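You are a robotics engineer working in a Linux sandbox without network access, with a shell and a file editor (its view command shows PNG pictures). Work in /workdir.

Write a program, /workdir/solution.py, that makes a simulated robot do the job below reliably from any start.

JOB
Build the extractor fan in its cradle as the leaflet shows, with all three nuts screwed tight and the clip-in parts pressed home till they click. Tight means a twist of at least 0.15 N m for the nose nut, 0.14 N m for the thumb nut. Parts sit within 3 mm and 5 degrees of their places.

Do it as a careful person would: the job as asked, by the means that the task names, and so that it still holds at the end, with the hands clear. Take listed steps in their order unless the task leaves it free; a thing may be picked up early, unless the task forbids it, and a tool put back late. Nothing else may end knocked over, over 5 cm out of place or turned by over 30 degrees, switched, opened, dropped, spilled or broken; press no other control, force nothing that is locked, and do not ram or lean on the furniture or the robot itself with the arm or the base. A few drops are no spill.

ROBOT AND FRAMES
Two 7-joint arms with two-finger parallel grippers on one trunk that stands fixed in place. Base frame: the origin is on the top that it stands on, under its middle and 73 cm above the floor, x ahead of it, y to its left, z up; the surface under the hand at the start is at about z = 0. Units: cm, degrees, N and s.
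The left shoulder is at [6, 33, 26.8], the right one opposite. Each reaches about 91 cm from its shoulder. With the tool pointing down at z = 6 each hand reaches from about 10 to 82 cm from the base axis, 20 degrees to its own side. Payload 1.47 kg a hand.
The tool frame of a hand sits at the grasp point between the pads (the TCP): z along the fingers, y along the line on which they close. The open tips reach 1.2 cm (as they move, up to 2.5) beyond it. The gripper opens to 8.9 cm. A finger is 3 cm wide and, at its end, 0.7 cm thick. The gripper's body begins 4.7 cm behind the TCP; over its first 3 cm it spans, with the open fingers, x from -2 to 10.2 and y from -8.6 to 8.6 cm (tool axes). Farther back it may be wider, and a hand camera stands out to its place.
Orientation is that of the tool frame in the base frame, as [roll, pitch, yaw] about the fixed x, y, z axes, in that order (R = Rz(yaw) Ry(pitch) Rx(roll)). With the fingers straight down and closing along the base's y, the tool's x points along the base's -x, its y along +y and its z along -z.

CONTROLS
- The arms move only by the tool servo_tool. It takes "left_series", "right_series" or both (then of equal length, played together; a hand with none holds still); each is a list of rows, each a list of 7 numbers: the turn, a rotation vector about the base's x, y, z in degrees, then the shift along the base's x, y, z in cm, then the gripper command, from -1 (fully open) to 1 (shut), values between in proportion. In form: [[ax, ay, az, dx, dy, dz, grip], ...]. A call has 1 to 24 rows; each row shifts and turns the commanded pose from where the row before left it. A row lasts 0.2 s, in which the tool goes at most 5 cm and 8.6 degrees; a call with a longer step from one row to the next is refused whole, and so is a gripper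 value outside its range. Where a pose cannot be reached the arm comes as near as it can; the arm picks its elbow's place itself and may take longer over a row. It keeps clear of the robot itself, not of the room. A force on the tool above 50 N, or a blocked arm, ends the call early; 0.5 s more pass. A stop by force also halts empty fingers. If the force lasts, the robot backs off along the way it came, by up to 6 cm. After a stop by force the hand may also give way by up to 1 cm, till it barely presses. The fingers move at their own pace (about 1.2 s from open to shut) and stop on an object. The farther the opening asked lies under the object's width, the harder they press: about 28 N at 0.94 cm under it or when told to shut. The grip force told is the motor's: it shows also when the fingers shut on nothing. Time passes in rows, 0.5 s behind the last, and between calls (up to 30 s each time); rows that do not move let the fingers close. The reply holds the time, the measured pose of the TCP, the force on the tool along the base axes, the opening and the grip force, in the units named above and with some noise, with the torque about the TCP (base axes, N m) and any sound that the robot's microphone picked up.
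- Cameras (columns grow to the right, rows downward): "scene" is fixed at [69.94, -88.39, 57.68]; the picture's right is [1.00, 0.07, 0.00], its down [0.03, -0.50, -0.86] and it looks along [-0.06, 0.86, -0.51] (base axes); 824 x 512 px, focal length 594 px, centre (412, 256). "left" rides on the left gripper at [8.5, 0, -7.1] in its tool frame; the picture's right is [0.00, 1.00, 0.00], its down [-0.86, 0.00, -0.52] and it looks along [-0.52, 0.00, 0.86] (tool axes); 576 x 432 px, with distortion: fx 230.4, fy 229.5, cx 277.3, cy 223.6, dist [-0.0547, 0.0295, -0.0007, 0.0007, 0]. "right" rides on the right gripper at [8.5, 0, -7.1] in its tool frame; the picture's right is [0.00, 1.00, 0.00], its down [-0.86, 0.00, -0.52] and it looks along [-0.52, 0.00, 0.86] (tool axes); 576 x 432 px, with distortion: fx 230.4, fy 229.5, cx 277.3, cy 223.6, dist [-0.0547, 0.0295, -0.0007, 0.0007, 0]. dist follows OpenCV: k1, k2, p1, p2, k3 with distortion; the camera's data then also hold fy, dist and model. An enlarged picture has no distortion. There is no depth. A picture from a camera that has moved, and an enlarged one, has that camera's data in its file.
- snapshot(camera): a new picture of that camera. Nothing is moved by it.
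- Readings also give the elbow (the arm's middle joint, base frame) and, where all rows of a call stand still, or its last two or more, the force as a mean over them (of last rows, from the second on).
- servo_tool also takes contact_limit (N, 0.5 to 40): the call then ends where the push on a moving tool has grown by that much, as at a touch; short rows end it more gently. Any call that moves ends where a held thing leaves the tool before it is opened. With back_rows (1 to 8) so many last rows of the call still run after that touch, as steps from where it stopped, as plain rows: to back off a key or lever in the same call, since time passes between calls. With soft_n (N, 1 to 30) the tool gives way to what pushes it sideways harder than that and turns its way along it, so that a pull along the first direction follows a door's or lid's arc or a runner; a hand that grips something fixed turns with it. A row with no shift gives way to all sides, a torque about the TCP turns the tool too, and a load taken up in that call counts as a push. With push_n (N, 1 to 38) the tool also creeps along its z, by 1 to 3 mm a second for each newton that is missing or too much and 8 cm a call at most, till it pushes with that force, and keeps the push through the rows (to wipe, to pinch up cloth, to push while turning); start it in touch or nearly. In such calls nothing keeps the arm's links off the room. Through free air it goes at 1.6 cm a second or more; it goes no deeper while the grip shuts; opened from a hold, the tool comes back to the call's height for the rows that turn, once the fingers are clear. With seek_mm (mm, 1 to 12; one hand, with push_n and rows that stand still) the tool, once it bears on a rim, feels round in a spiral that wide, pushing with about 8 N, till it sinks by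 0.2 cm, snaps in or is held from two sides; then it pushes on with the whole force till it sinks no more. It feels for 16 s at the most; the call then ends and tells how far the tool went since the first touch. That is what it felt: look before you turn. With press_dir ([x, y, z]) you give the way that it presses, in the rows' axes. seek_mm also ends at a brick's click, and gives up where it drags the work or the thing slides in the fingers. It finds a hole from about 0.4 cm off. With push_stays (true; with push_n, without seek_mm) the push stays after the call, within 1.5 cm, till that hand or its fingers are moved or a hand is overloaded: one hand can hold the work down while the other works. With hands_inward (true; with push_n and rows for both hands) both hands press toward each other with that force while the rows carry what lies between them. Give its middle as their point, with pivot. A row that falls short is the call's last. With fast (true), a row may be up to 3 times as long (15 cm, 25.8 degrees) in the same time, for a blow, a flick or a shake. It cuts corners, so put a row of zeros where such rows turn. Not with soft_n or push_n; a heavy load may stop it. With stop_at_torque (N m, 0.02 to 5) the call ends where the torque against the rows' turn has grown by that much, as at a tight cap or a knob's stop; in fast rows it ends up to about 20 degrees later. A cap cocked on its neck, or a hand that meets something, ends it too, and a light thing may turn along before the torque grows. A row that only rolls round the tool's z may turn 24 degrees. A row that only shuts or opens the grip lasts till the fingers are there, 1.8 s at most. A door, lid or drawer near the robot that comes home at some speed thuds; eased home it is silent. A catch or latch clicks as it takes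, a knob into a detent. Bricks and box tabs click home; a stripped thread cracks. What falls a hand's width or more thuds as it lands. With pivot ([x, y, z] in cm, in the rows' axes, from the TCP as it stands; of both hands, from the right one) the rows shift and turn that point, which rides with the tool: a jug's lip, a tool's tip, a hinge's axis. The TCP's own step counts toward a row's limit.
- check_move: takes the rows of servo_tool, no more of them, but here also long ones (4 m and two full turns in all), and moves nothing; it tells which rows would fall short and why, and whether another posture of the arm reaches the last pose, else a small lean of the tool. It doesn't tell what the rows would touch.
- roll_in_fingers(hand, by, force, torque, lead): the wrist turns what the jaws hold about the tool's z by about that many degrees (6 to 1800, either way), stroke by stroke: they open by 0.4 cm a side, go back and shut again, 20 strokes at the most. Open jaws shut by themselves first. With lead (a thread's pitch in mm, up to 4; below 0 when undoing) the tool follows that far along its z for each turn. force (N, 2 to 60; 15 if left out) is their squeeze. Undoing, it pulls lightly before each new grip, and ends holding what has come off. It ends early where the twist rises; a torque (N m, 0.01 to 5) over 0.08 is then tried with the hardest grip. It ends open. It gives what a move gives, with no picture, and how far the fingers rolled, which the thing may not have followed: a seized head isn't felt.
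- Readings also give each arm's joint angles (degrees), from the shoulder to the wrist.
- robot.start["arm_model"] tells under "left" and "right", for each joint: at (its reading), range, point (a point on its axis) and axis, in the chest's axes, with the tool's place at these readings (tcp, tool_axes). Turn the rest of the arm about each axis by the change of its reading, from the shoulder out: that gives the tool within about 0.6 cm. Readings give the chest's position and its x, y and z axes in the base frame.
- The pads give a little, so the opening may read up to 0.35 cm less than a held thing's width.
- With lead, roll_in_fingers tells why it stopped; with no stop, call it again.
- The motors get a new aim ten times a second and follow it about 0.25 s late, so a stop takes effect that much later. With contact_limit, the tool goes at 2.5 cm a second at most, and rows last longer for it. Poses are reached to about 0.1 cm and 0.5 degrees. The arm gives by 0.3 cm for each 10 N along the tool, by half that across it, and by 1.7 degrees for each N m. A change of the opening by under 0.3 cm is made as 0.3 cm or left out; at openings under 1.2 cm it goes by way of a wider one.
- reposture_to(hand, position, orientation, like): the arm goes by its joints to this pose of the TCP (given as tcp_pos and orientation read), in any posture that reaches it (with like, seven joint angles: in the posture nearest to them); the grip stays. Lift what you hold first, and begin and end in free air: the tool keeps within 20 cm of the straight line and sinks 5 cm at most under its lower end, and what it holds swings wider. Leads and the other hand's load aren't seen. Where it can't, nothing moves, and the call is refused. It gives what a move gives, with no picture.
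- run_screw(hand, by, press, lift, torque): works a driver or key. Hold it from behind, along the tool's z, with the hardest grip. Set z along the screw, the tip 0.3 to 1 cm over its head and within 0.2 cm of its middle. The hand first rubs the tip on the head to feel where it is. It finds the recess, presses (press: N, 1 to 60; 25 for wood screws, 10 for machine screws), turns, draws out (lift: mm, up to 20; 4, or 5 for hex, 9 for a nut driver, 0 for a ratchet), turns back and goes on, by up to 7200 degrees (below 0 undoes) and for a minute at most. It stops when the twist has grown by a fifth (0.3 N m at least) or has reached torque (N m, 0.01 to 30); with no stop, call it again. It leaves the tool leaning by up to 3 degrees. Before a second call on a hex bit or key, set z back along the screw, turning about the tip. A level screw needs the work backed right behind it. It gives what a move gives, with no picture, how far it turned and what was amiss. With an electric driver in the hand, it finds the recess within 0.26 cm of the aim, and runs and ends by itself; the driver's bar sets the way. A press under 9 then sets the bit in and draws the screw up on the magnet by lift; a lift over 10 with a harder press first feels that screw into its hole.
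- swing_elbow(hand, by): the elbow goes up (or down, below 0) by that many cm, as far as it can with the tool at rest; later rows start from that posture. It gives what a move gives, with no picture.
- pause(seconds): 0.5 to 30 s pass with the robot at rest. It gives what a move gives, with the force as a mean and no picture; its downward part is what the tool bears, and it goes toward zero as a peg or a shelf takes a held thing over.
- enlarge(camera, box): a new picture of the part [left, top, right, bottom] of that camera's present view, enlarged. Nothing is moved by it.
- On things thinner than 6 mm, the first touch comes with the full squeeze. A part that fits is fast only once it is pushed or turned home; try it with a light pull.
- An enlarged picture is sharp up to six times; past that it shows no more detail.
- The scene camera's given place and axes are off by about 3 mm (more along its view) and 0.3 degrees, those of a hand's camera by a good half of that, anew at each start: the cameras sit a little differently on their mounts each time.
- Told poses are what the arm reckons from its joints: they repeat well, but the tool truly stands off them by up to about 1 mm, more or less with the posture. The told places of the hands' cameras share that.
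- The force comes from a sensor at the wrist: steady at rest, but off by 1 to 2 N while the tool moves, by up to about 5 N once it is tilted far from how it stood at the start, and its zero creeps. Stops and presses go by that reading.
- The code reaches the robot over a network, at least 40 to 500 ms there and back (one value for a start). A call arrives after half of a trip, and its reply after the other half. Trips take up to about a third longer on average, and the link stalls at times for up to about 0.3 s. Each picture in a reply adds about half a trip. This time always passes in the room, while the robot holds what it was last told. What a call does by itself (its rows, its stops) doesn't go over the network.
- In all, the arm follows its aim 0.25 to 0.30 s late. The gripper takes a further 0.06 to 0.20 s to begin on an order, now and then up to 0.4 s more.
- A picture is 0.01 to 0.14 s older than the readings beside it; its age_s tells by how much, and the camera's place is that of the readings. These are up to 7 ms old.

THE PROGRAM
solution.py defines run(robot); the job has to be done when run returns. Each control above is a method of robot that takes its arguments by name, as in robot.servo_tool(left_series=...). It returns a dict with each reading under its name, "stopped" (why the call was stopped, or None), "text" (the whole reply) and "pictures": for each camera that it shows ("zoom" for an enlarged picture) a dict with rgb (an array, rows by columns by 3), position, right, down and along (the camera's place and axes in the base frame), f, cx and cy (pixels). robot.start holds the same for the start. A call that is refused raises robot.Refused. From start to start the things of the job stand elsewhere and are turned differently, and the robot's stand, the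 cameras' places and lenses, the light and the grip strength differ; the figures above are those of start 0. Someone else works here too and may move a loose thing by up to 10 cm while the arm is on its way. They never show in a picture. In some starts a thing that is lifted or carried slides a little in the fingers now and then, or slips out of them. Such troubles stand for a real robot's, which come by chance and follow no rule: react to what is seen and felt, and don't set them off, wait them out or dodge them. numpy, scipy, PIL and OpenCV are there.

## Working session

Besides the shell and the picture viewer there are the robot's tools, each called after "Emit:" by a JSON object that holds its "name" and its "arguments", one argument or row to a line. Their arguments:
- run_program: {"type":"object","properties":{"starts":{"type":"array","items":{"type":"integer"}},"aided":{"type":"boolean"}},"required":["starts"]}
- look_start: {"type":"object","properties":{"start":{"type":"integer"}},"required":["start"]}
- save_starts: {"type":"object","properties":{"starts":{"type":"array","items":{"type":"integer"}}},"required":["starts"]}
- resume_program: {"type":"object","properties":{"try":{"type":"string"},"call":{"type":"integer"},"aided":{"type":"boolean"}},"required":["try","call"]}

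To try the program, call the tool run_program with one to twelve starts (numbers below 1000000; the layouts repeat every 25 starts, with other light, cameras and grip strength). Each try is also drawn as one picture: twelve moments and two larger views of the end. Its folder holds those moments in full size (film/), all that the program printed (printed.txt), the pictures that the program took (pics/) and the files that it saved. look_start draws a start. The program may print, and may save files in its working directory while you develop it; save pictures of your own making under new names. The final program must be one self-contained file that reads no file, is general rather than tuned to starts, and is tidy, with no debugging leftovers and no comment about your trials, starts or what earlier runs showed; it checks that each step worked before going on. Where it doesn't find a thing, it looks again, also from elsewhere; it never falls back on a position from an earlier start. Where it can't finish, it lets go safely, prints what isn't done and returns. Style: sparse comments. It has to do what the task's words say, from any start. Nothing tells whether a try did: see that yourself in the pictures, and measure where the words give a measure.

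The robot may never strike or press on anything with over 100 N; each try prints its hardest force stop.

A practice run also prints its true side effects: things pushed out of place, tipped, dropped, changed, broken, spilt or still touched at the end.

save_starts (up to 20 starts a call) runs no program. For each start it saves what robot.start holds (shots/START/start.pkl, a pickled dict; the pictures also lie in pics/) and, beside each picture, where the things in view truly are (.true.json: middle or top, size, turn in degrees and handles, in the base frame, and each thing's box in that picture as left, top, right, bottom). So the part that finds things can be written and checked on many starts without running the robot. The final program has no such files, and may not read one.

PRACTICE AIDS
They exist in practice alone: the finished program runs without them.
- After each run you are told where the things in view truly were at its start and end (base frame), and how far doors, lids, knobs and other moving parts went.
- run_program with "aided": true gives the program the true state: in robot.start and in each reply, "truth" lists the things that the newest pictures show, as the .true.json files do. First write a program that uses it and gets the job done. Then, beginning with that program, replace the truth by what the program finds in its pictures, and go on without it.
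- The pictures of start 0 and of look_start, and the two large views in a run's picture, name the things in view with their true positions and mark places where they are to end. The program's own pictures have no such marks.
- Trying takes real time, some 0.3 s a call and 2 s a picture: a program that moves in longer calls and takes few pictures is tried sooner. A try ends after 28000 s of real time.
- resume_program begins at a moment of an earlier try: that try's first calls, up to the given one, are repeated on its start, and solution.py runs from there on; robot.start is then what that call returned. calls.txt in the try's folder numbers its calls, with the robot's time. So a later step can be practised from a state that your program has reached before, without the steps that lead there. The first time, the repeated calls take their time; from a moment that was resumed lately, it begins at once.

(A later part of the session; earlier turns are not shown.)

```bash
cd /workdir && cat src/e_arm.py src/f_job.py
```

```text
# ---------------------------------------------------------------- the arms

class Trouble(Exception):
    """A step didn't go as expected; the job looks again and tries anew."""


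class Link:
    """The robot, its latest readings, and a count of the parts that it has heard click in and not pop out."""

    def __init__(self, robot):
        self.robot, self.reply, self.clicks = robot, robot.start, 0

    def call(self, name, **arguments):
        try:
            self.reply = {**self.reply, **getattr(self.robot, name)(**arguments)}
        except self.robot.Refused as reason:
            raise Trouble(f'{name} was refused: {reason}') from None
        heard = [line for line in self.reply['text'].splitlines() if line.startswith('heard')]
        self.clicks += any('snap' in line or 'click' in line for line in heard) - any('pop' in line for line in heard)
        note_call(name, arguments, self.reply, heard)  # dev
        return self.reply


def tip_reach(gap):
    return np.sqrt(5.5 ** 2 - (gap / 2 - 0.93) ** 2) - 3.03


def fingers(gap):
    g, tip = gap / 2, tip_reach(gap)
    return Blocks.spanning((-1.55, 1.55, g, g + 0.65, tip - 3.9, tip), (-0.8, 0.8, g, g + 1.15, tip - 3.9, tip - 1.3),
                           (-1.55, 1.55, g, g + 1.6, tip - 5.3, tip - 3.9),
                           (-1.5, 1.5, g, g + 3.4, tip - 8, tip - 5.3)).around(0, 180)


PALM = Blocks.spanning((-2.3, 2.3, -5.5, 5.5, -8, -4.5), (-4.2, 4.2, -5.5, 5.5, -18, -7.5), (-8, -4, -4, 4, -16, -8.6),
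                       (2, 11.2, -3.2, 3.2, -11, -5.1), (-5.5, 5.5, -5.5, 5.5, -30, -18))
STILL = np.zeros(6)


class Arm:
    def __init__(self, link, side):
        self.link, self.side, self.sign = link, side, 1 if side == 'left' else -1
        start = link.robot.start
        model, chest = start['arm_model'][side], np.array(start['chest position'])
        self.home, self.axes = np.array(model['at']), unit(np.array(model['axis']))
        self.pivots = np.array(model['point']) + chest
        self.zero = Pose(model['tcp'] + chest, Rotation.from_matrix(np.transpose(model['tool_axes'])).as_matrix())
        self.shoulder = self.pivots[0]
        self.offset, self.skew, self.unloaded = np.zeros(3), Pose(), np.zeros(3)
        self.lens = View(start['pictures'][side])
        self.mount = self.pose.inv() * self.lens.cam
        self.command, self.clutter, self.solved = -1.0, Blocks(), {}
        self.held = self.grasp = None
        self.aim = self.pose.p

    def read(self, key):
        return np.array(self.link.reply[f'{self.side}_{key}'], float)

    @property
    def pose(self):
        R = Rotation.from_euler('xyz', self.read('orientation'), degrees=True).as_matrix()
        return Pose(self.read('tcp_pos') + self.offset, R)

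    @property
    def gap(self):
        return float(self.read('finger_gap'))

    @property
    def force(self):
        return self.read('ft_force') - self.unloaded

    def tare(self):
        self.unloaded, self.aim = self.read('ft_force'), self.pose.p

    def relax(self):
        """Takes back what the arm has given way by since the tare."""
        self.shift(self.pose.p - self.aim, 0.6)

    @property
    def holds(self):
        return abs(self.gap + 0.1 - self.grasp.width) < 0.35

    @property
    def carried(self):
        """The pose of the part in the jaws."""
        return self.pose * self.grasp.hold.inv()

    def forward(self, q):
        """The tool's pose, and each joint's place and axis."""
        R, p, pivots, axes = EYE, 0, [], []
        for pivot, axis, spin in zip(self.pivots, self.axes,
                                     Rotation.from_rotvec(self.axes * np.radians(q - self.home)[:, None]).as_matrix()):
            pivots.append(R @ pivot + p)
            axes.append(R @ axis)
            R = R @ spin
            p = pivots[-1] - R @ pivot
        return Pose(p, R) * self.zero, np.array(pivots), np.array(axes)

    def solve(self, pose):
        """Joint angles with the elbow up, or None where the pose is not within easy reach."""
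        key = np.round(np.r_[pose.p, 20 * pose.R.ravel()], 1).tobytes()
        if key not in self.solved:
            found = []
            for swivel in (0, -15, -30):
                if found and found[-1][1] > 2.4 or (q := self.posture(pose, swivel)) is None:
                    break
                found.append((q, self.shoulder_room(q)))
            q, room = best(found)
            self.solved[key] = q if room > 1.7 else None
        return self.solved[key]

    def posture(self, pose, swivel):
        wrist = pose([0, 0, -24.5]) - self.shoulder
        if length(wrist) > 73:
            return None
        bearing = -self.sign * np.degrees(np.arctan2(wrist[1], wrist[0]))
        q = np.array([bearing, 15, swivel, 95, 0, 70, wrap(bearing - 180 + self.sign * Pose(R=pose.R @ DOWN).yaw)])
        free = [0, 1, 3, 4, 5, 6]
        for _ in range(16):
            now, pivots, axes = self.forward(q)
            error = now.step_to(pose) / [30, 30, 30, 1, 1, 1]
            if np.abs(error).max() < 1e-3:
                q[6] = wrap(q[6])
                easy = 34 < q[3] < 167 and abs(q[4]) < 110 and 15 < q[5] < 160 and abs(q[6]) < 150 and abs(q[1]) < 100
                return q if easy else None
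            J = np.c_[np.cross(axes, now.p - pivots) / 30, axes].T[:, free]
            step = np.degrees(np.linalg.solve(J.T @ J + 1e-3 * np.eye(6), J.T @ error))
            q[free] += step * min(1, 25 / np.abs(step).max())
        return None

    def mind(self, clutter):
        self.clutter, self.solved = clutter, {}

    def shoulder_room(self, q):
        """How far the upper arm, which bulges inward at the shoulder, stays from the clutter."""
        _, pivots, axes = self.forward(q)
        along, inward = unit(pivots[2] - pivots[1]), -self.sign * axes[1]
        core = [pivots[1] + a * along + b * inward for a, b in product(range(0, 17, 2), (0, 4.5, 8.5))]
        return self.clutter.distance(np.array(core)).min(initial=99) - 4.5

    def forearm(self, q):
        elbow, wrist = self.forward(q)[1][3:5]
        along = unit(wrist - elbow)
        across = unit(np.cross(along, Z))
        return Blocks((elbow + wrist) / 2, [length(wrist - elbow) / 2 + 5, 6, 6], [along, across, np.cross(along, across)])

    def servo(self, rows, **options):
        """Plays rows of (turn, shift); tells whether they ran to their end."""
        rows = [[float(v) for v in row] + [self.command] for row in rows]
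        for i in range(0, len(rows), 24):
            if self.link.call('servo_tool', **{f'{self.side}_series': rows[i:i + 24]}, **options)['stopped']:
                self.aim = self.pose.p
                return False
        self.aim = self.pose.p if 'push_n' in options else self.aim + np.sum(rows, 0)[3:6]
        return True

    def move(self, pose, step=3.0, **options):
        shift, rotation = pose.p - self.pose.p, np.degrees(turn_between(self.pose.R, pose.R))
        n = int(np.ceil(max(length(shift) / step, length(rotation) / 7, 1e-6)))
        return self.servo([np.r_[rotation, shift] / n] * n, **options)

    def shift(self, by, step=3.0, **options):
        return self.move(self.pose.shifted(by), step, **options)

    def withdraw(self, pose):
        """Backs out of a contact, which the robot may take for a loss of what it held and stop at."""
        any(self.move(pose, 1.5) for _ in range(3))

    def settle(self, pose):
        for _ in range(5):
            error = self.pose.step_to(pose)
            if length(error[:2]) < 0.035 and abs(error[2]) < 0.08 and np.degrees(length(error[3:])) < 0.3:
                return
            self.move(pose, contact_limit=8)

    def swing(self, pose, q, splits=2):
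        """Goes by the joints, in shorter legs where the robot finds no way for the whole."""
        angles = Rotation.from_matrix(pose.R).as_euler('xyz', degrees=True)
        try:
            return not self.link.call('reposture_to', hand=self.side, position=(pose.p - self.offset).tolist(),
                                      orientation=angles.tolist(), like=q.tolist())['stopped']
        except Trouble:
            note('refused', show(pose), sys.exc_info()[1])  # dev
            if not splits:
                raise
        middle = (self.read('joint angles') + q) / 2
        return self.swing(self.forward(middle)[0], middle, splits - 1) and self.swing(pose, q, splits - 1)

    def set_gap(self, gap):
        self.command = float(np.clip(1 - gap / 4.44, -1, 1))
        self.servo([STILL])

    def look(self, points, margin=0.5):
        """An enlarged picture that holds these points."""
        self.lens.cam, size = self.pose * self.mount, self.lens.size
        points = np.atleast_2d(points)
        uv = self.lens.project(points)
        pad = margin * self.lens.f[0] / max(self.lens.cam.local(points)[:, 2].min(), 5)
        low, high = np.clip(uv.min(0) - pad, 0, size), np.clip(uv.max(0) + pad, 0, size)
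        half = size / 2 * np.clip(((high - low) / size).max(), 1 / 6, 1)
        middle = np.clip((low + high) / 2, half, size - half)
        frame = [int(round(v)) for v in np.r_[middle - half, middle + half]]
        picture = self.link.call('enlarge', camera=self.side, box=frame)['pictures']['zoom']
        view = View(picture, (fingers(self.gap) + PALM[:1]).at(self.pose))
        view.cam = (view.cam * self.skew).shifted(self.offset)
        return view

    def viewpoints(self, target, eye):
        """Tool poses that put the camera at the eye with the target in free view, the most upright first."""
        sight, poses = unit(target - eye), []
        for yaw, slant in product(range(0, 360, 20), (12, 25)):
            y = unit(np.cross(sight, turn(Z, yaw) @ X))
            z = turn(y, slant) @ sight
            R = np.c_[np.cross(y, z), y, z]
            cost = angle(z, -Z) + slant + 12 * abs(y[0]) + 0.06 * abs(wrap(yaw))
            poses.append((cost, Pose(eye - R @ self.mount.p, R)))
        return [pose for _, pose in sorted(poses, key=lambda c: c[0])]


# ---------------------------------------------------------------- getting about and looking

def square(middle, hx, hy):
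    return middle + CORNERS[::2] * [hx, hy, 0]


class Worker:
    def __init__(self, robot):
        self.link, self.bench = Link(robot), Bench()
        self.arms = [Arm(self.link, side) for side in ('left', 'right')]

    def other(self, arm):
        return self.arms[arm is self.arms[0]]

    def arms_for(self, point):
        return sorted(self.arms, key=lambda arm: length(point - arm.shoulder))

    def hand(self, arm):
        """The hand with what it holds, in the tool's frame."""
        blocks = fingers(arm.gap) + PALM
        return blocks + arm.held.kind.body.at(arm.grasp.hold.inv()) if arm.held else blocks

    def reachable(self, arm, pose, height):
        """The pose raised to a height, and drawn toward the shoulder as far as that needs."""
        inward = unit((arm.shoulder - pose.p) * [1, 1, 0])
        raised = (pose.shifted(max(height - pose.p[2], 0) * Z + k * inward) for k in range(0, 14, 2))
        return next((p for p in raised if arm.solve(p) is not None), None)

    def travel(self, arm, goal):
        """From free air to free air, as low as the way allows."""
        if goal is None or arm.solve(goal) is None:
            raise Trouble(f'the {arm.side} arm does not reach that far')
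        obstacles, hand, now = self.bench.obstacles(arm.held), self.hand(arm), arm.pose

        def room(poses):
            return min(hand.at(pose).clearance(obstacles, 3.0) for pose in poses)

        def line(a, b):
            return [a.nudged(a.step_to(b) * k) for k in np.linspace(0, 1, 8)]
        joints, enough = arm.read('joint angles'), min(2.5, room([now, goal])) * 0.7 - 0.05
        change = np.abs(joints - arm.solve(goal))
        if length(goal.p - now.p) < 15 and change.max() < 35 and change[2] < 12 and room(line(now, goal)) >= enough:
            arrived = arm.move(goal)
        else:
            for height in (0, 12, 16, 20, 24, 28, 33, 38):
                a = now if now.p[2] >= height else self.reachable(arm, now, height) or now.shifted((height - now.p[2]) * Z)
                b = goal if goal.p[2] > height - 0.5 else self.reachable(arm, goal, height) or goal
                first = joints if a is now or arm.solve(a) is None else arm.solve(a)
                if room(arm.forward(q)[0] for q in np.linspace(first, arm.solve(b), 20)) > 2.5:
                    break
            over = self.reachable(arm, goal, goal.p[2] + 5) or goal
            descent = [pose for pose in (over, goal) if pose.p[2] < b.p[2] - 0.1]
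            arrived = (a is now or arm.move(a)) and arm.swing(b, arm.solve(b)) and all(map(arm.move, descent))
        if not arrived or length(arm.pose.p - goal.p) > 1:
            raise Trouble(f'the {arm.side} arm was stopped on its way')

    def park(self, arm):
        rest = Pose([34, 50 * arm.sign, 34], turn(Z, 130 * arm.sign) @ DOWN)
        if length(arm.pose.p - rest.p) > 3:
            self.travel(arm, rest)

    def go(self, arm, goal):
        self.park(self.other(arm))
        self.travel(arm, goal)

    def view_from(self, eye, points, margin):
        target = np.atleast_2d(points).mean(0)
        obstacles = self.bench.obstacles()
        for spin, nearer in product((0, 30, -30, 60, -60), (0, 0.15, 0.3)):
            for arm in self.arms_for(target):
                place = target + turn(Z, spin) @ (eye - target)
                for pose in arm.viewpoints(target, place + nearer * (arm.shoulder - place) * [1, 1, 0]):
                    q = arm.solve(pose)
                    if q is not None and (self.hand(arm).at(pose) + arm.forearm(q)).clearance(obstacles, 3) > 2.5:
                        self.go(arm, pose)
                        return arm.look(points, margin)
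        raise Trouble('no place to look from')

    def find_station(self):
        """Finds the housing, and sets each hand's camera and reckoning by it."""
        bench, views = self.bench, [View(self.link.robot.start['pictures'][arm.side]) for arm in self.arms]
        pose, match = bench.find_housing(views)
        for arm, yaw in product(self.arms, (90, 180)):
            if match < 0.5:
                above = Pose([45, 12 * arm.sign, 36], turn(Z, yaw * arm.sign) @ DOWN)
                arm.swing(above, arm.solve(above))
                pose, match = bench.find_housing([View(self.link.call('snapshot', camera=arm.side)['pictures'][arm.side])])
        if match < 0.5:
            raise Trouble('the housing is not to be seen')
        bench.housing.pose, bench.mat.pose = pose, pose * MAT_UNDER_HOUSING
        found = []
        for arm in self.arms:
            views = []
            for yaw, lean, distance in ((45, 0, 30), (110, 0, 19.5), (160, 15, 30), (270, -10, 30)):
                R = turn(Z, arm.sign * yaw) @ turn(Y, lean) @ DOWN
                eye = pose([-2.5, 0, 0]) - distance * R @ turn(Y, -20) @ Z
                self.go(arm, self.reachable(arm, Pose(eye - R @ arm.mount.p, R), 0))
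                views.append(arm.look(pose(square(-2.5 * X, 10.5, 8))))
            seen, arm.skew = fit_camera(pose, views, Blocks())
            if fit(HOUSING.shape, seen, views, [0.08], belief(0.01, 0.01))[1] < 0.6:
                raise Trouble('the pictures of the housing disagree')
            found.append(seen)
        pose = found[0].nudged(found[0].step_to(found[1]) / 2)
        bench.housing.pose = Pose(pose.p, turn(Z, pose.yaw))
        bench.mat.pose = bench.housing.pose * MAT_UNDER_HOUSING
        for arm, seen in zip(self.arms, found):
            arm.offset = pose.p - seen.p

    def scan(self, middle, turned=0):
        """Two pictures of a patch of the bench, from different sides."""
        ways = [turn(Z, turned) @ [k * 10, k * 4, 0] + 35 * Z for k in (1, -1)]
        return [self.view_from(middle + way, square(middle, 12.5, 17), margin=0) for way in ways]

    def cells(self):
        return [self.bench.mat.pose([x, y, 0]) for x, y in ((-13, -31), (10, -31), (10, 0), (-13, 0), (-13, 31), (10, 31))]
```

```bash
cd /workdir && cat src/g_plan.py src/h_hand.py
```

```text
# ---------------------------------------------------------------- grasps and places

class Grasp:
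    """hold: the tool's pose in the part's frame. slack: how far each jaw stands off the part before and after."""

    def __init__(self, hold, width, slack=0.5):
        self.hold, self.width, self.slack = hold, width, slack

    @property
    def opening(self):
        return self.width + 2 * self.slack


def grasp_at(tip, y, z, width):
    return Grasp(Pose(tip - z * tip_reach(width), np.c_[np.cross(y, z), y, z]), width)


def closings(kind, up):
    """The handles, each with a nearly level direction for the jaws and its width that way."""
    for handle, axes in kind.handles:
        ways = [sign * EYE[i] for i in axes for sign in (1, -1)]
        if kind.round:
            level = unit(np.cross(up + 1e-6 * X, Z))
            ways = [way for way in ways if way[2]] + [turn(Z, a) @ level for a in range(0, 360, 20)]
        yield from ((handle, way, 2 * handle.half[0] @ way ** 2) for way in ways if abs(way @ up) < 0.5)


def fitting_grasps(kind):
    narrowest = min(width for _, _, width in closings(kind, Z))
    return [grasp_at(handle.mid[0] * [1, 1, 0] + kind.tips * Z, y, -Z, width)
            for handle, y, width in closings(kind, Z) if width < narrowest + 1 and (kind is FRAME or not handle.mid[0, 1])]


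@lru_cache(None)
def moving_grasps(kind, up, new_up):
    """Grasps that take a part lying with one side up and can put it down with another side up, the best first."""
    ups, found = unit(np.array([up, new_up])), []
    floors = (kind.body.corners @ ups.T).min(0) + 0.17
    for handle, y, width in closings(kind, ups[0]):
        a = X if abs(y[2]) > 0.5 else Z
        b = np.cross(y, a)
        ha, hb = handle.half[0] @ a ** 2, 0.4 if kind.round and a is Z else handle.half[0] @ b ** 2
        u, v = np.mgrid[-0.9:0.91:0.2, -0.9:0.91:0.2].reshape(2, -1, 1)
        face = handle.mid[0] + u * ha * a + v * hb * b
        for tilt in range(-55, 56, 5):
            z = turn(y, tilt) @ unit((ups[0] @ y) * y - ups[0])
            x = np.cross(y, z)
            if (ups @ x).min() < -0.6 or (ups @ z).max() > -0.55 or abs(ups[1] @ y) > 0.3:
                continue
            edge = np.abs(ups @ x) * 1.55 + np.abs(ups @ y) * (width / 2 + 1.2)
            for shift, back in product((0, -0.5, 0.5, -1, 1, -1.5, 1.5, -1.9, 1.9), (0, 0.3, 0.7)):
                start = handle.mid[0] + shift * x
                depth = min(((ups @ start - edge - floors) / -(ups @ z)).min(), ((face - start) @ z).max(), 1.2) - back
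                pad = (np.abs((face - start) @ x) < 1.5) & ((face - start) @ z < depth)
                area = pad.mean() * 4 * ha * hb
                grasp = grasp_at(start + depth * z, y, z, width)
                if area > min(0.5, 2 * ha * hb) and (kind.radius < 4 or PALM.at(grasp.hold).clearance(kind.body) > 0.05):
                    lean = sum(angle(z, -way) for way in ups) + 15 * max(0, -(ups @ x).min())
                    found.append((lean + 40 / min(area, 4) + 12 * abs(shift) + 10 * back + 3 * width, grasp))
    return [grasp for _, grasp in sorted(found, key=lambda f: f[0])]


def rest_side(kind, up):
    """The side that is up when the part has settled from this lean."""
    if kind.round and abs(up[2]) < 0.7:
        return unit(up * [1, 1, 0])
    return np.where(np.abs(up) == np.abs(up).max(), np.sign(up), 0)


def key(v):
    return tuple(np.round(v, 2) + 0.0)


def some(options):
    """The first few, and then a sample of the rest."""
    return chain(islice(options, 4), islice(options, 0, 64, 8))


class Planner:
    def __init__(self, bench, arms):
        self.bench, self.arms = bench, arms
        self.margin = 0.2
        self.taken = Blocks.spanning((-13, 8, -8, 8, 0, 5.3), *[span(1, 1, 0, 6.3, x, y) for x, y in STUDS]).at(bench.housing.pose)

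    def scene(self, *without):
        return self.bench.obstacles(*without) + self.bench.bodies(*without).grown(self.margin)

    def hover(self, arm, tool):
        """A pose behind this one, from which the part can be looked at and approached."""
        poses = (tool.shifted(-back * tool.R[:, 2]) for back in (7, 5, 3.5))
        return next((pose for pose in poses if arm.solve(pose) is not None), None)

    def workable(self, arm, kind, pose, grasp, scene, slacks=(0.6, 0.3)):
        """The grasp with as much slack as there is room for, or None where the arm cannot hold the part so."""
        tool = pose * grasp.hold
        if length(tool([0, 0, -24.5]) - arm.shoulder) > 73 or PALM.at(tool).clearance(scene) < 0.5:
            return None
        for slack in slacks:
            jaws = fingers(grasp.width + 2 * slack)
            if (jaws + fingers(grasp.width)).at(tool).clearance(scene) > 0.05 and \
                    (jaws + PALM).at(grasp.hold).clearance(kind.body) > 0.05:
                q = arm.solve(tool)
                if q is not None and self.hover(arm, tool) and arm.forearm(q).clearance(scene) > 1:
                    return Grasp(grasp.hold, grasp.width, slack)
                return None
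        return None

    def seatings(self, arm, thing, seat, grasp):
        """The turns about its axis at which this arm can put the part on its seat, the handiest first."""
        scene, place, found = self.bench.obstacles(thing), self.bench.base(seat).pose * seat.pose, []
        for yaw in range(0, 360, 30 if seat.kind.round else seat.kind.spin):
            turned = Pose(R=turn(Z, yaw))
            if self.workable(arm, seat.kind, place * turned, grasp, scene, [0.25]):
                found.append((abs(arm.solve(place * turned * grasp.hold)[6]), turned))
        return [turned for _, turned in sorted(found, key=lambda f: f[0])]

    def picks(self, kind, pose, grasps, scene):
        arms = sorted(self.arms, key=lambda arm: length(pose.p - arm.shoulder))
        for slack, grasp, arm in product((0.6, 0.3), grasps, arms):
            if roomy := self.workable(arm, kind, pose, grasp, scene, [slack]):
                yield arm, roomy

    def onward(self, thing, pose, seat, scene):
        """Picks that bring the part nearer its seat, each with the side that is up after it; None for the seat itself."""
        kind, up = thing.kind, pose.R[2]
        if up[2] > 0.997:
            for arm, grasp in self.picks(kind, pose, fitting_grasps(kind), scene):
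                if self.seatings(arm, thing, seat, grasp):
                    yield arm, grasp, None
        else:
            # A long part on its side is too long to be taken by its ends, so it is stood on one of them first.
            sides = [Y, -Y, X, -X] if up[2] < -0.5 else [Y, -Y] if kind in LONG and abs(up[0]) > 0.7 else [Z]
            # A finger is too wide to turn a squat part all the way, so that is put down leaning and settles by itself.
            for lean, side in product((0, 15, 24) if kind in SQUAT else (0,), sides):
                side = turn(unit(np.cross(side, up)), min(lean, angle(side, up))) @ side
                grasps = moving_grasps(kind, key(up), key(side))[:150]
                yield from ((arm, grasp, side) for arm, grasp in self.picks(kind, pose, grasps, scene))

    def spots(self, thing):
        """Bare places on the mat, the roomy and near ones first."""
        bench, size = self.bench, 2.5 if thing.kind in (MOTOR, *LONG) else thing.kind.radius
        grid = bench.mat.pose(np.mgrid[-14:14.1:1.0, -40:40.1:1.0, 0:1].reshape(3, -1).T)
        others = bench.bodies(thing) + self.taken
        room = np.minimum(others.distance(grid).min(1), others.distance(grid + 5.8 * Z).min(1)) - size
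        room[length(grid - next((t.middle for t in bench.things if t.kind is FRAME and t.pose), 0)) < 9] = -9
        cost = 0.12 * length(grid - thing.middle) + 0.15 * np.abs(grid[:, 0] - 48) - np.minimum(room, 7)
        cost[(room < 0.5 - 0.3 * size) | (bench.off_mat(grid).max(1) > -min(size + 1.5, 8.5))] = np.inf
        for _ in range(25):
            i = cost.argmin()
            if cost[i] == np.inf:
                return
            yield grid[i]
            cost[length(grid - grid[i]) < 5] = np.inf

    def places(self, arm, thing, grasp, side):
        """Poses on the mat, with that side up, at which this arm can put the part down."""
        kind, scene = thing.kind, self.scene(thing) + self.taken
        bodies = self.bench.bodies(thing) + self.taken
        level = turn(unit(np.cross(side + 1e-6 * X, Z)), angle(side, Z))
        now = Pose(R=thing.pose.R @ level.T).yaw
        for spot in self.spots(thing):
            for yaw in sorted(range(-180, 180, 30), key=abs):
                pose = self.bench.lowered(kind, centred(kind, spot, turn(Z, now + yaw) @ level))
                body = kind.body.at(pose)
                if self.bench.off_mat(body.corners).max() < -0.3 and body.clearance(bodies) > 1 and \
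                        self.workable(arm, kind, pose, grasp, scene, [0.6]):
                    yield pose

    def relocations(self, thing, scene):
        up = thing.pose.R[2]
        side = rest_side(thing.kind, up)
        grasps = moving_grasps(thing.kind, key(up), key(side))[:400]
        return ((arm, grasp, side) for arm, grasp in self.picks(thing.kind, thing.pose, grasps, scene))

    def hemmed_in(self, thing):
        """Whether the finished fan would keep the hands from this part."""
        return thing.body.clearance(self.taken, 12) < 12 and not any(self.relocations(thing, self.scene(thing) + self.taken))

    def aside(self, thing, away_from):
        for arm, grasp, side in islice(self.relocations(thing, self.scene(thing)), 4):
            for place in self.places(arm, thing, grasp, side):
                if thing.kind.body.at(place).clearance(away_from, 9) > 7:
                    return thing, arm, grasp, place
        return None

    def advance(self, thing, pose, seat, scene):
        """(arm, grasp, place) for a move from this pose to the seat, or to a place from which the part gets on."""
        for arm, grasp, side in some(self.onward(thing, pose, seat, scene)):
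            if side is None:
                return arm, grasp, None
            for place in islice(self.places(arm, thing, grasp, side), 40):
                if any(self.onward(thing, self.bench.levelled(thing.kind, place, 35) or place, seat, scene)):
                    return arm, grasp, place
        return None

    def next_move(self, thing, seat):
        """(part, arm, grasp, place); a place of None is the seat. The part may be a neighbour that is in the way."""
        for self.margin in (0.25, 0.05):
            scene = self.scene(thing)
            if move := self.advance(thing, thing.pose, seat, scene):
                return thing, *move
            for arm, grasp, side in some(self.relocations(thing, scene)):
                for place in islice(self.places(arm, thing, grasp, side), 60):
                    if self.advance(thing, place, seat, scene):
                        return thing, arm, grasp, place
            near = [t for t in self.bench.things if t.loose and t.pose and t is not thing]
            for other in sorted(near, key=lambda t: t.body.clearance(thing.body, 9))[:3]:
                if other.body.clearance(thing.body, 9) < 6 and any(self.relocations(thing, self.scene(thing, other))):
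                    if move := self.aside(other, thing.body):
                        return move
        return None


# ---------------------------------------------------------------- finding, taking and putting down

class Handler(Worker):
    def __init__(self, robot):
        super().__init__(robot)
        self.planner = None

    def side_views(self, middle, radius, way):
        for yaw in (20, 200):
            eye = middle + (1 + radius / 10) * (16 * Z + 12 * turn(Z, yaw) @ way)
            yield self.view_from(eye, middle + CORNERS * radius * [1, 1, 0.5], margin=1)

    def locate(self, views, on_fan=False):
        """Checks the loose parts that these pictures cover, and looks in them for those that are missing."""
        bench = self.bench
        loose = [thing for thing in bench.things if thing.loose]
        for thing in loose:
            if thing.pose and (near := nearest(views, thing.middle)):
                if bench.refit(thing, thing.pose, near)[1] < 0.45:
                    thing.forget()
        for thing in loose:
            if not thing.pose:
                pose, score = bench.search(thing, views, on_fan)
                if 0.3 < score < 0.62:
                    close = list(self.side_views(pose(thing.kind.middle), thing.kind.radius + 2, Y))
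                    pose, score = bench.search(thing, close, on_fan)
                thing.pose = pose if score > 0.55 else None
                note('found', thing.kind.name, 'on fan' * on_fan, round(score, 2), pose and show(pose))  # dev

    def survey(self, turned=0):
        views = [view for cell in self.cells() for view in self.scan(cell, turned)]
        self.locate(views)
        if not turned:
            self.bench.find_clutter(views)
            for arm in self.arms:
                arm.mind(self.bench.clutter)

    def find_missing(self):
        """Looks where missing parts were last seen, then on the fan and all over the bench, and from other sides."""
        def missing():
            return [thing for thing in self.bench.things if not thing.pose]
        for thing in missing():
            if thing.last_seen is not None and not thing.pose:
                self.locate(self.scan(thing.last_seen * [1, 1, 0] + MAT_HEIGHT * Z, 60))
        for turned in (0, 90):
            if any(thing.last_seen is not None for thing in missing()):
                self.locate(list(self.side_views(self.bench.housing.pose([-2.5, 0, 2]), 9, turn(Z, turned) @ [0, 0.6, 0])), True)
            if missing():
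                self.survey(turned)

    def confirm(self, thing, views):
        """Brings a loose part's pose up to date from new pictures; tells whether it lay as believed."""
        pose, match = self.bench.refit(thing, thing.pose, views)
        note('  confirm', thing.kind.name, round(match, 2), round(self.bench.credible(thing, pose, views), 2), show(pose), np.round(thing.pose.step_to(pose)[:3], 2))  # dev
        if match * self.bench.credible(thing, pose, views) < (0.66 if thing.kind in (FRAME, *LONG) else 0.45):
            thing.forget()
            raise Trouble(f'the {thing.kind.name} is not where it was')
        if thing.views and not thing.flat:
            both, better = self.bench.refit(thing, thing.pose, thing.views + views, (0.2, 0.12, 0.08))
            pose = both if better > 0.6 else pose
        if thing.kind in (HOOD, COVER, LENS) and not thing.top_known:
            other, better = self.bench.refit(thing, flipped(thing.kind, pose), views)
            note('  flipped', round(better, 2))  # dev
            pose = other if better > match + (0.1 if thing.last_seen is None else 0.03) else pose
            thing.top_known = abs(better - match) > 0.1
        same = length(pose(thing.kind.middle) - thing.middle) < 0.5 and angle(pose.R[2], thing.pose.R[2]) < 8
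        thing.pose = pose
        if thing.kind in MARKED:
            end = sum(marked_end(thing.kind, pose, view, self.bench.bodies(thing)) for view in views)
            note('  top', end)  # dev
            if end < 0:
                thing.pose = flipped(thing.kind, pose)
            thing.top_known |= end != 0
            return same and end >= 0
        if thing.kind is SLAT and pose.R[2, 2] < -0.1:
            thing.pose = flipped(SLAT, pose)
        return same

    def inspect(self, thing):
        """A closer look at a part that leans, or whose top is not yet known."""
        axis, views = thing.pose.R[:, 2], []
        if thing.flat and (thing.top_known or thing.kind not in MARKED) or thing.views:
            return
        way = unit(axis * [1, 1, 0]) if abs(axis[2]) < 0.7 else Y
        for view in self.side_views(thing.middle, thing.kind.radius, way):
            views.append(view)
        self.confirm(thing, views)
        thing.views = views

    def check_grip(self, arm):
        if not arm.holds:
            raise Trouble(f'the {arm.held.kind.name} is not between the jaws')

    def take(self, arm, thing, grasp):
        """From just behind the grasp pose: closes in, shuts the jaws, and notes how the part then sits in them."""
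        tool = thing.pose * grasp.hold
        arm.move(tool.shifted(-2.5 * tool.R[:, 2]), contact_limit=8)
        if not arm.move(tool, 0.5, contact_limit=5):
            if length(arm.pose.p - tool.p) > 0.35:
                arm.shift(-4 * tool.R[:, 2])
                thing.forget()
                raise Trouble(f'the jaws met something on their way to the {thing.kind.name}')
            arm.shift(0.1 * Z)
        elif length(arm.pose.p - tool.p) > 0.12:
            arm.move(tool, contact_limit=5)
        arm.set_gap(0)
        hold, y = thing.pose.inv() * arm.pose, grasp.hold.R[:, 1]
        hold = hold.nudged(np.r_[y * (y @ (grasp.hold.p - hold.p)), np.cross(hold.R[:, 1], y)])
        arm.held, arm.grasp, thing.views = thing, Grasp(hold, grasp.width, grasp.slack), []
        note('  took', thing.kind.name, arm.side, round(arm.gap, 2), round(grasp.width, 2))  # dev
        self.check_grip(arm)

    def pick(self, arm, thing, grasp):
        arm.set_gap(grasp.opening)
        self.go(arm, self.planner.hover(arm, thing.pose * grasp.hold))
        if not self.confirm(thing, [arm.look(thing.body.corners, 1.0)]):
            return False
        self.take(arm, thing, grasp)
        hand, others = self.hand(arm), self.bench.bodies(thing)
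        way = max((Z, -arm.pose.R[:, 2]), key=lambda way: min(
            hand.at(arm.pose.shifted(k * way)).clearance(others, 0.1) for k in (1, 2.5, 4)))
        arm.shift(4 * way, 1.0, contact_limit=12)
        self.check_grip(arm)
        return True

    def check_hold(self, arm, view):
        """Fits the held part in a picture of its own hand: as it was taken, or as having slid down in the jaws."""
        self.check_grip(arm)
        thing, tool = arm.held, arm.pose
        shape, believed, axes = thing.kind.shape, tool * arm.grasp.hold.inv(), tool.R.T
        lever = tool([0, 0, 1.8]) - believed.p
        pose, match = fit(shape, slide(shape, believed, [view], 0.25, plane=axes[:2] * [[1], [0.6]]), [view], (0.15, 0.1, 0.06),
                          belief([0.01 if thing.kind is SLAT else 0.15, 0.1, 0.01], [0.5, 0.5, 0.7], tool.R, lever), anchor=believed)
        slid = []
        for spin in np.outer([0, -0.15, 0.15, -0.35, 0.35] if match < 0.6 else [0], axes[1]):
            start = believed.nudged(np.r_[np.cross(lever, spin) - 0.5 * Z, spin])
            slid.append(fit(shape, slide(shape, start, [view], 0.9, plane=np.array([0.15 * axes[1], Z])), [view], (0.3, 0.2, 0.15, 0.1, 0.06),
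                            belief([0.02, 0.1, 0.5], [1.5, 5, 1], tool.R, lever)))
        other, better = best(slid)
        step = believed.step_to(other)
        note('  hold', round(match, 2), held_step(believed, pose, tool), '| slid', round(better, 2), held_step(believed, other, tool))  # dev
        if better > match + 0.08 and (abs(step[2]) > 0.25 or np.degrees(length(step[3:])) * thing.kind.radius > 8):
            pose, match = other, better
        keep(view, 'hold', thing.kind, pose)  # dev
        if match > 0.35:
            arm.grasp.hold = pose.inv() * tool
        thing.pose = arm.carried

    def let_go(self, arm, slack):
        thing = arm.held
        thing.pose = arm.carried
        arm.set_gap(arm.grasp.width + 2 * slack)
        arm.held = None
        arm.withdraw(self.planner.hover(arm, arm.pose) or arm.pose.shifted(-4 * arm.pose.R[:, 2]))
        return thing

    def put_down(self, arm, place):
        thing, planned = arm.held, place * arm.grasp.hold
        self.go(arm, self.reachable(arm, planned, planned.p[2] + 3) or planned)
        self.check_hold(arm, arm.look(arm.carried(thing.kind.body.corners)))
        tool = place * arm.grasp.hold
        if arm.solve(tool) is None or PALM.at(tool).clearance(self.bench.obstacles(thing)) < 0.2:
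            tool = planned
        if not arm.move(tool.shifted(0.6 * Z), contact_limit=5) and arm.pose.p[2] > tool.p[2] + 1:
            self.planner.taken += thing.kind.body.at(place)
            arm.shift(5 * Z)
            raise Trouble('the spot is not bare')
        arm.move(tool.shifted(-0.6 * Z), 0.15, contact_limit=3)
        note('  down', np.round(arm.pose.p - tool.p, 2))  # dev
        if length(arm.pose.p - tool.p) > 1.5:
            raise Trouble(f'the {thing.kind.name} has not come down on the mat')
        self.let_go(arm, 0.6)
        thing.pose = self.bench.levelled(thing.kind, thing.pose, 35) or thing.pose
        self.confirm(thing, [arm.look(thing.body.corners, 1.0)])

    def put_down_anyhow(self, arm):
        thing = arm.held
        thing.pose = arm.carried
        for side in (Z, rest_side(thing.kind, thing.pose.R[2])):
            for place in self.planner.places(arm, thing, arm.grasp, side):
                return self.put_down(arm, place)
        upright = turn(Z, 150 * arm.sign) @ DOWN @ arm.grasp.hold.R.T
        return self.put_down(arm, self.bench.lowered(thing.kind, centred(thing.kind, next(self.planner.spots(thing)), upright)))

    def shift_part(self, thing, arm, grasp, place):
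        if self.pick(arm, thing, grasp):
            self.put_down(arm, place)
```

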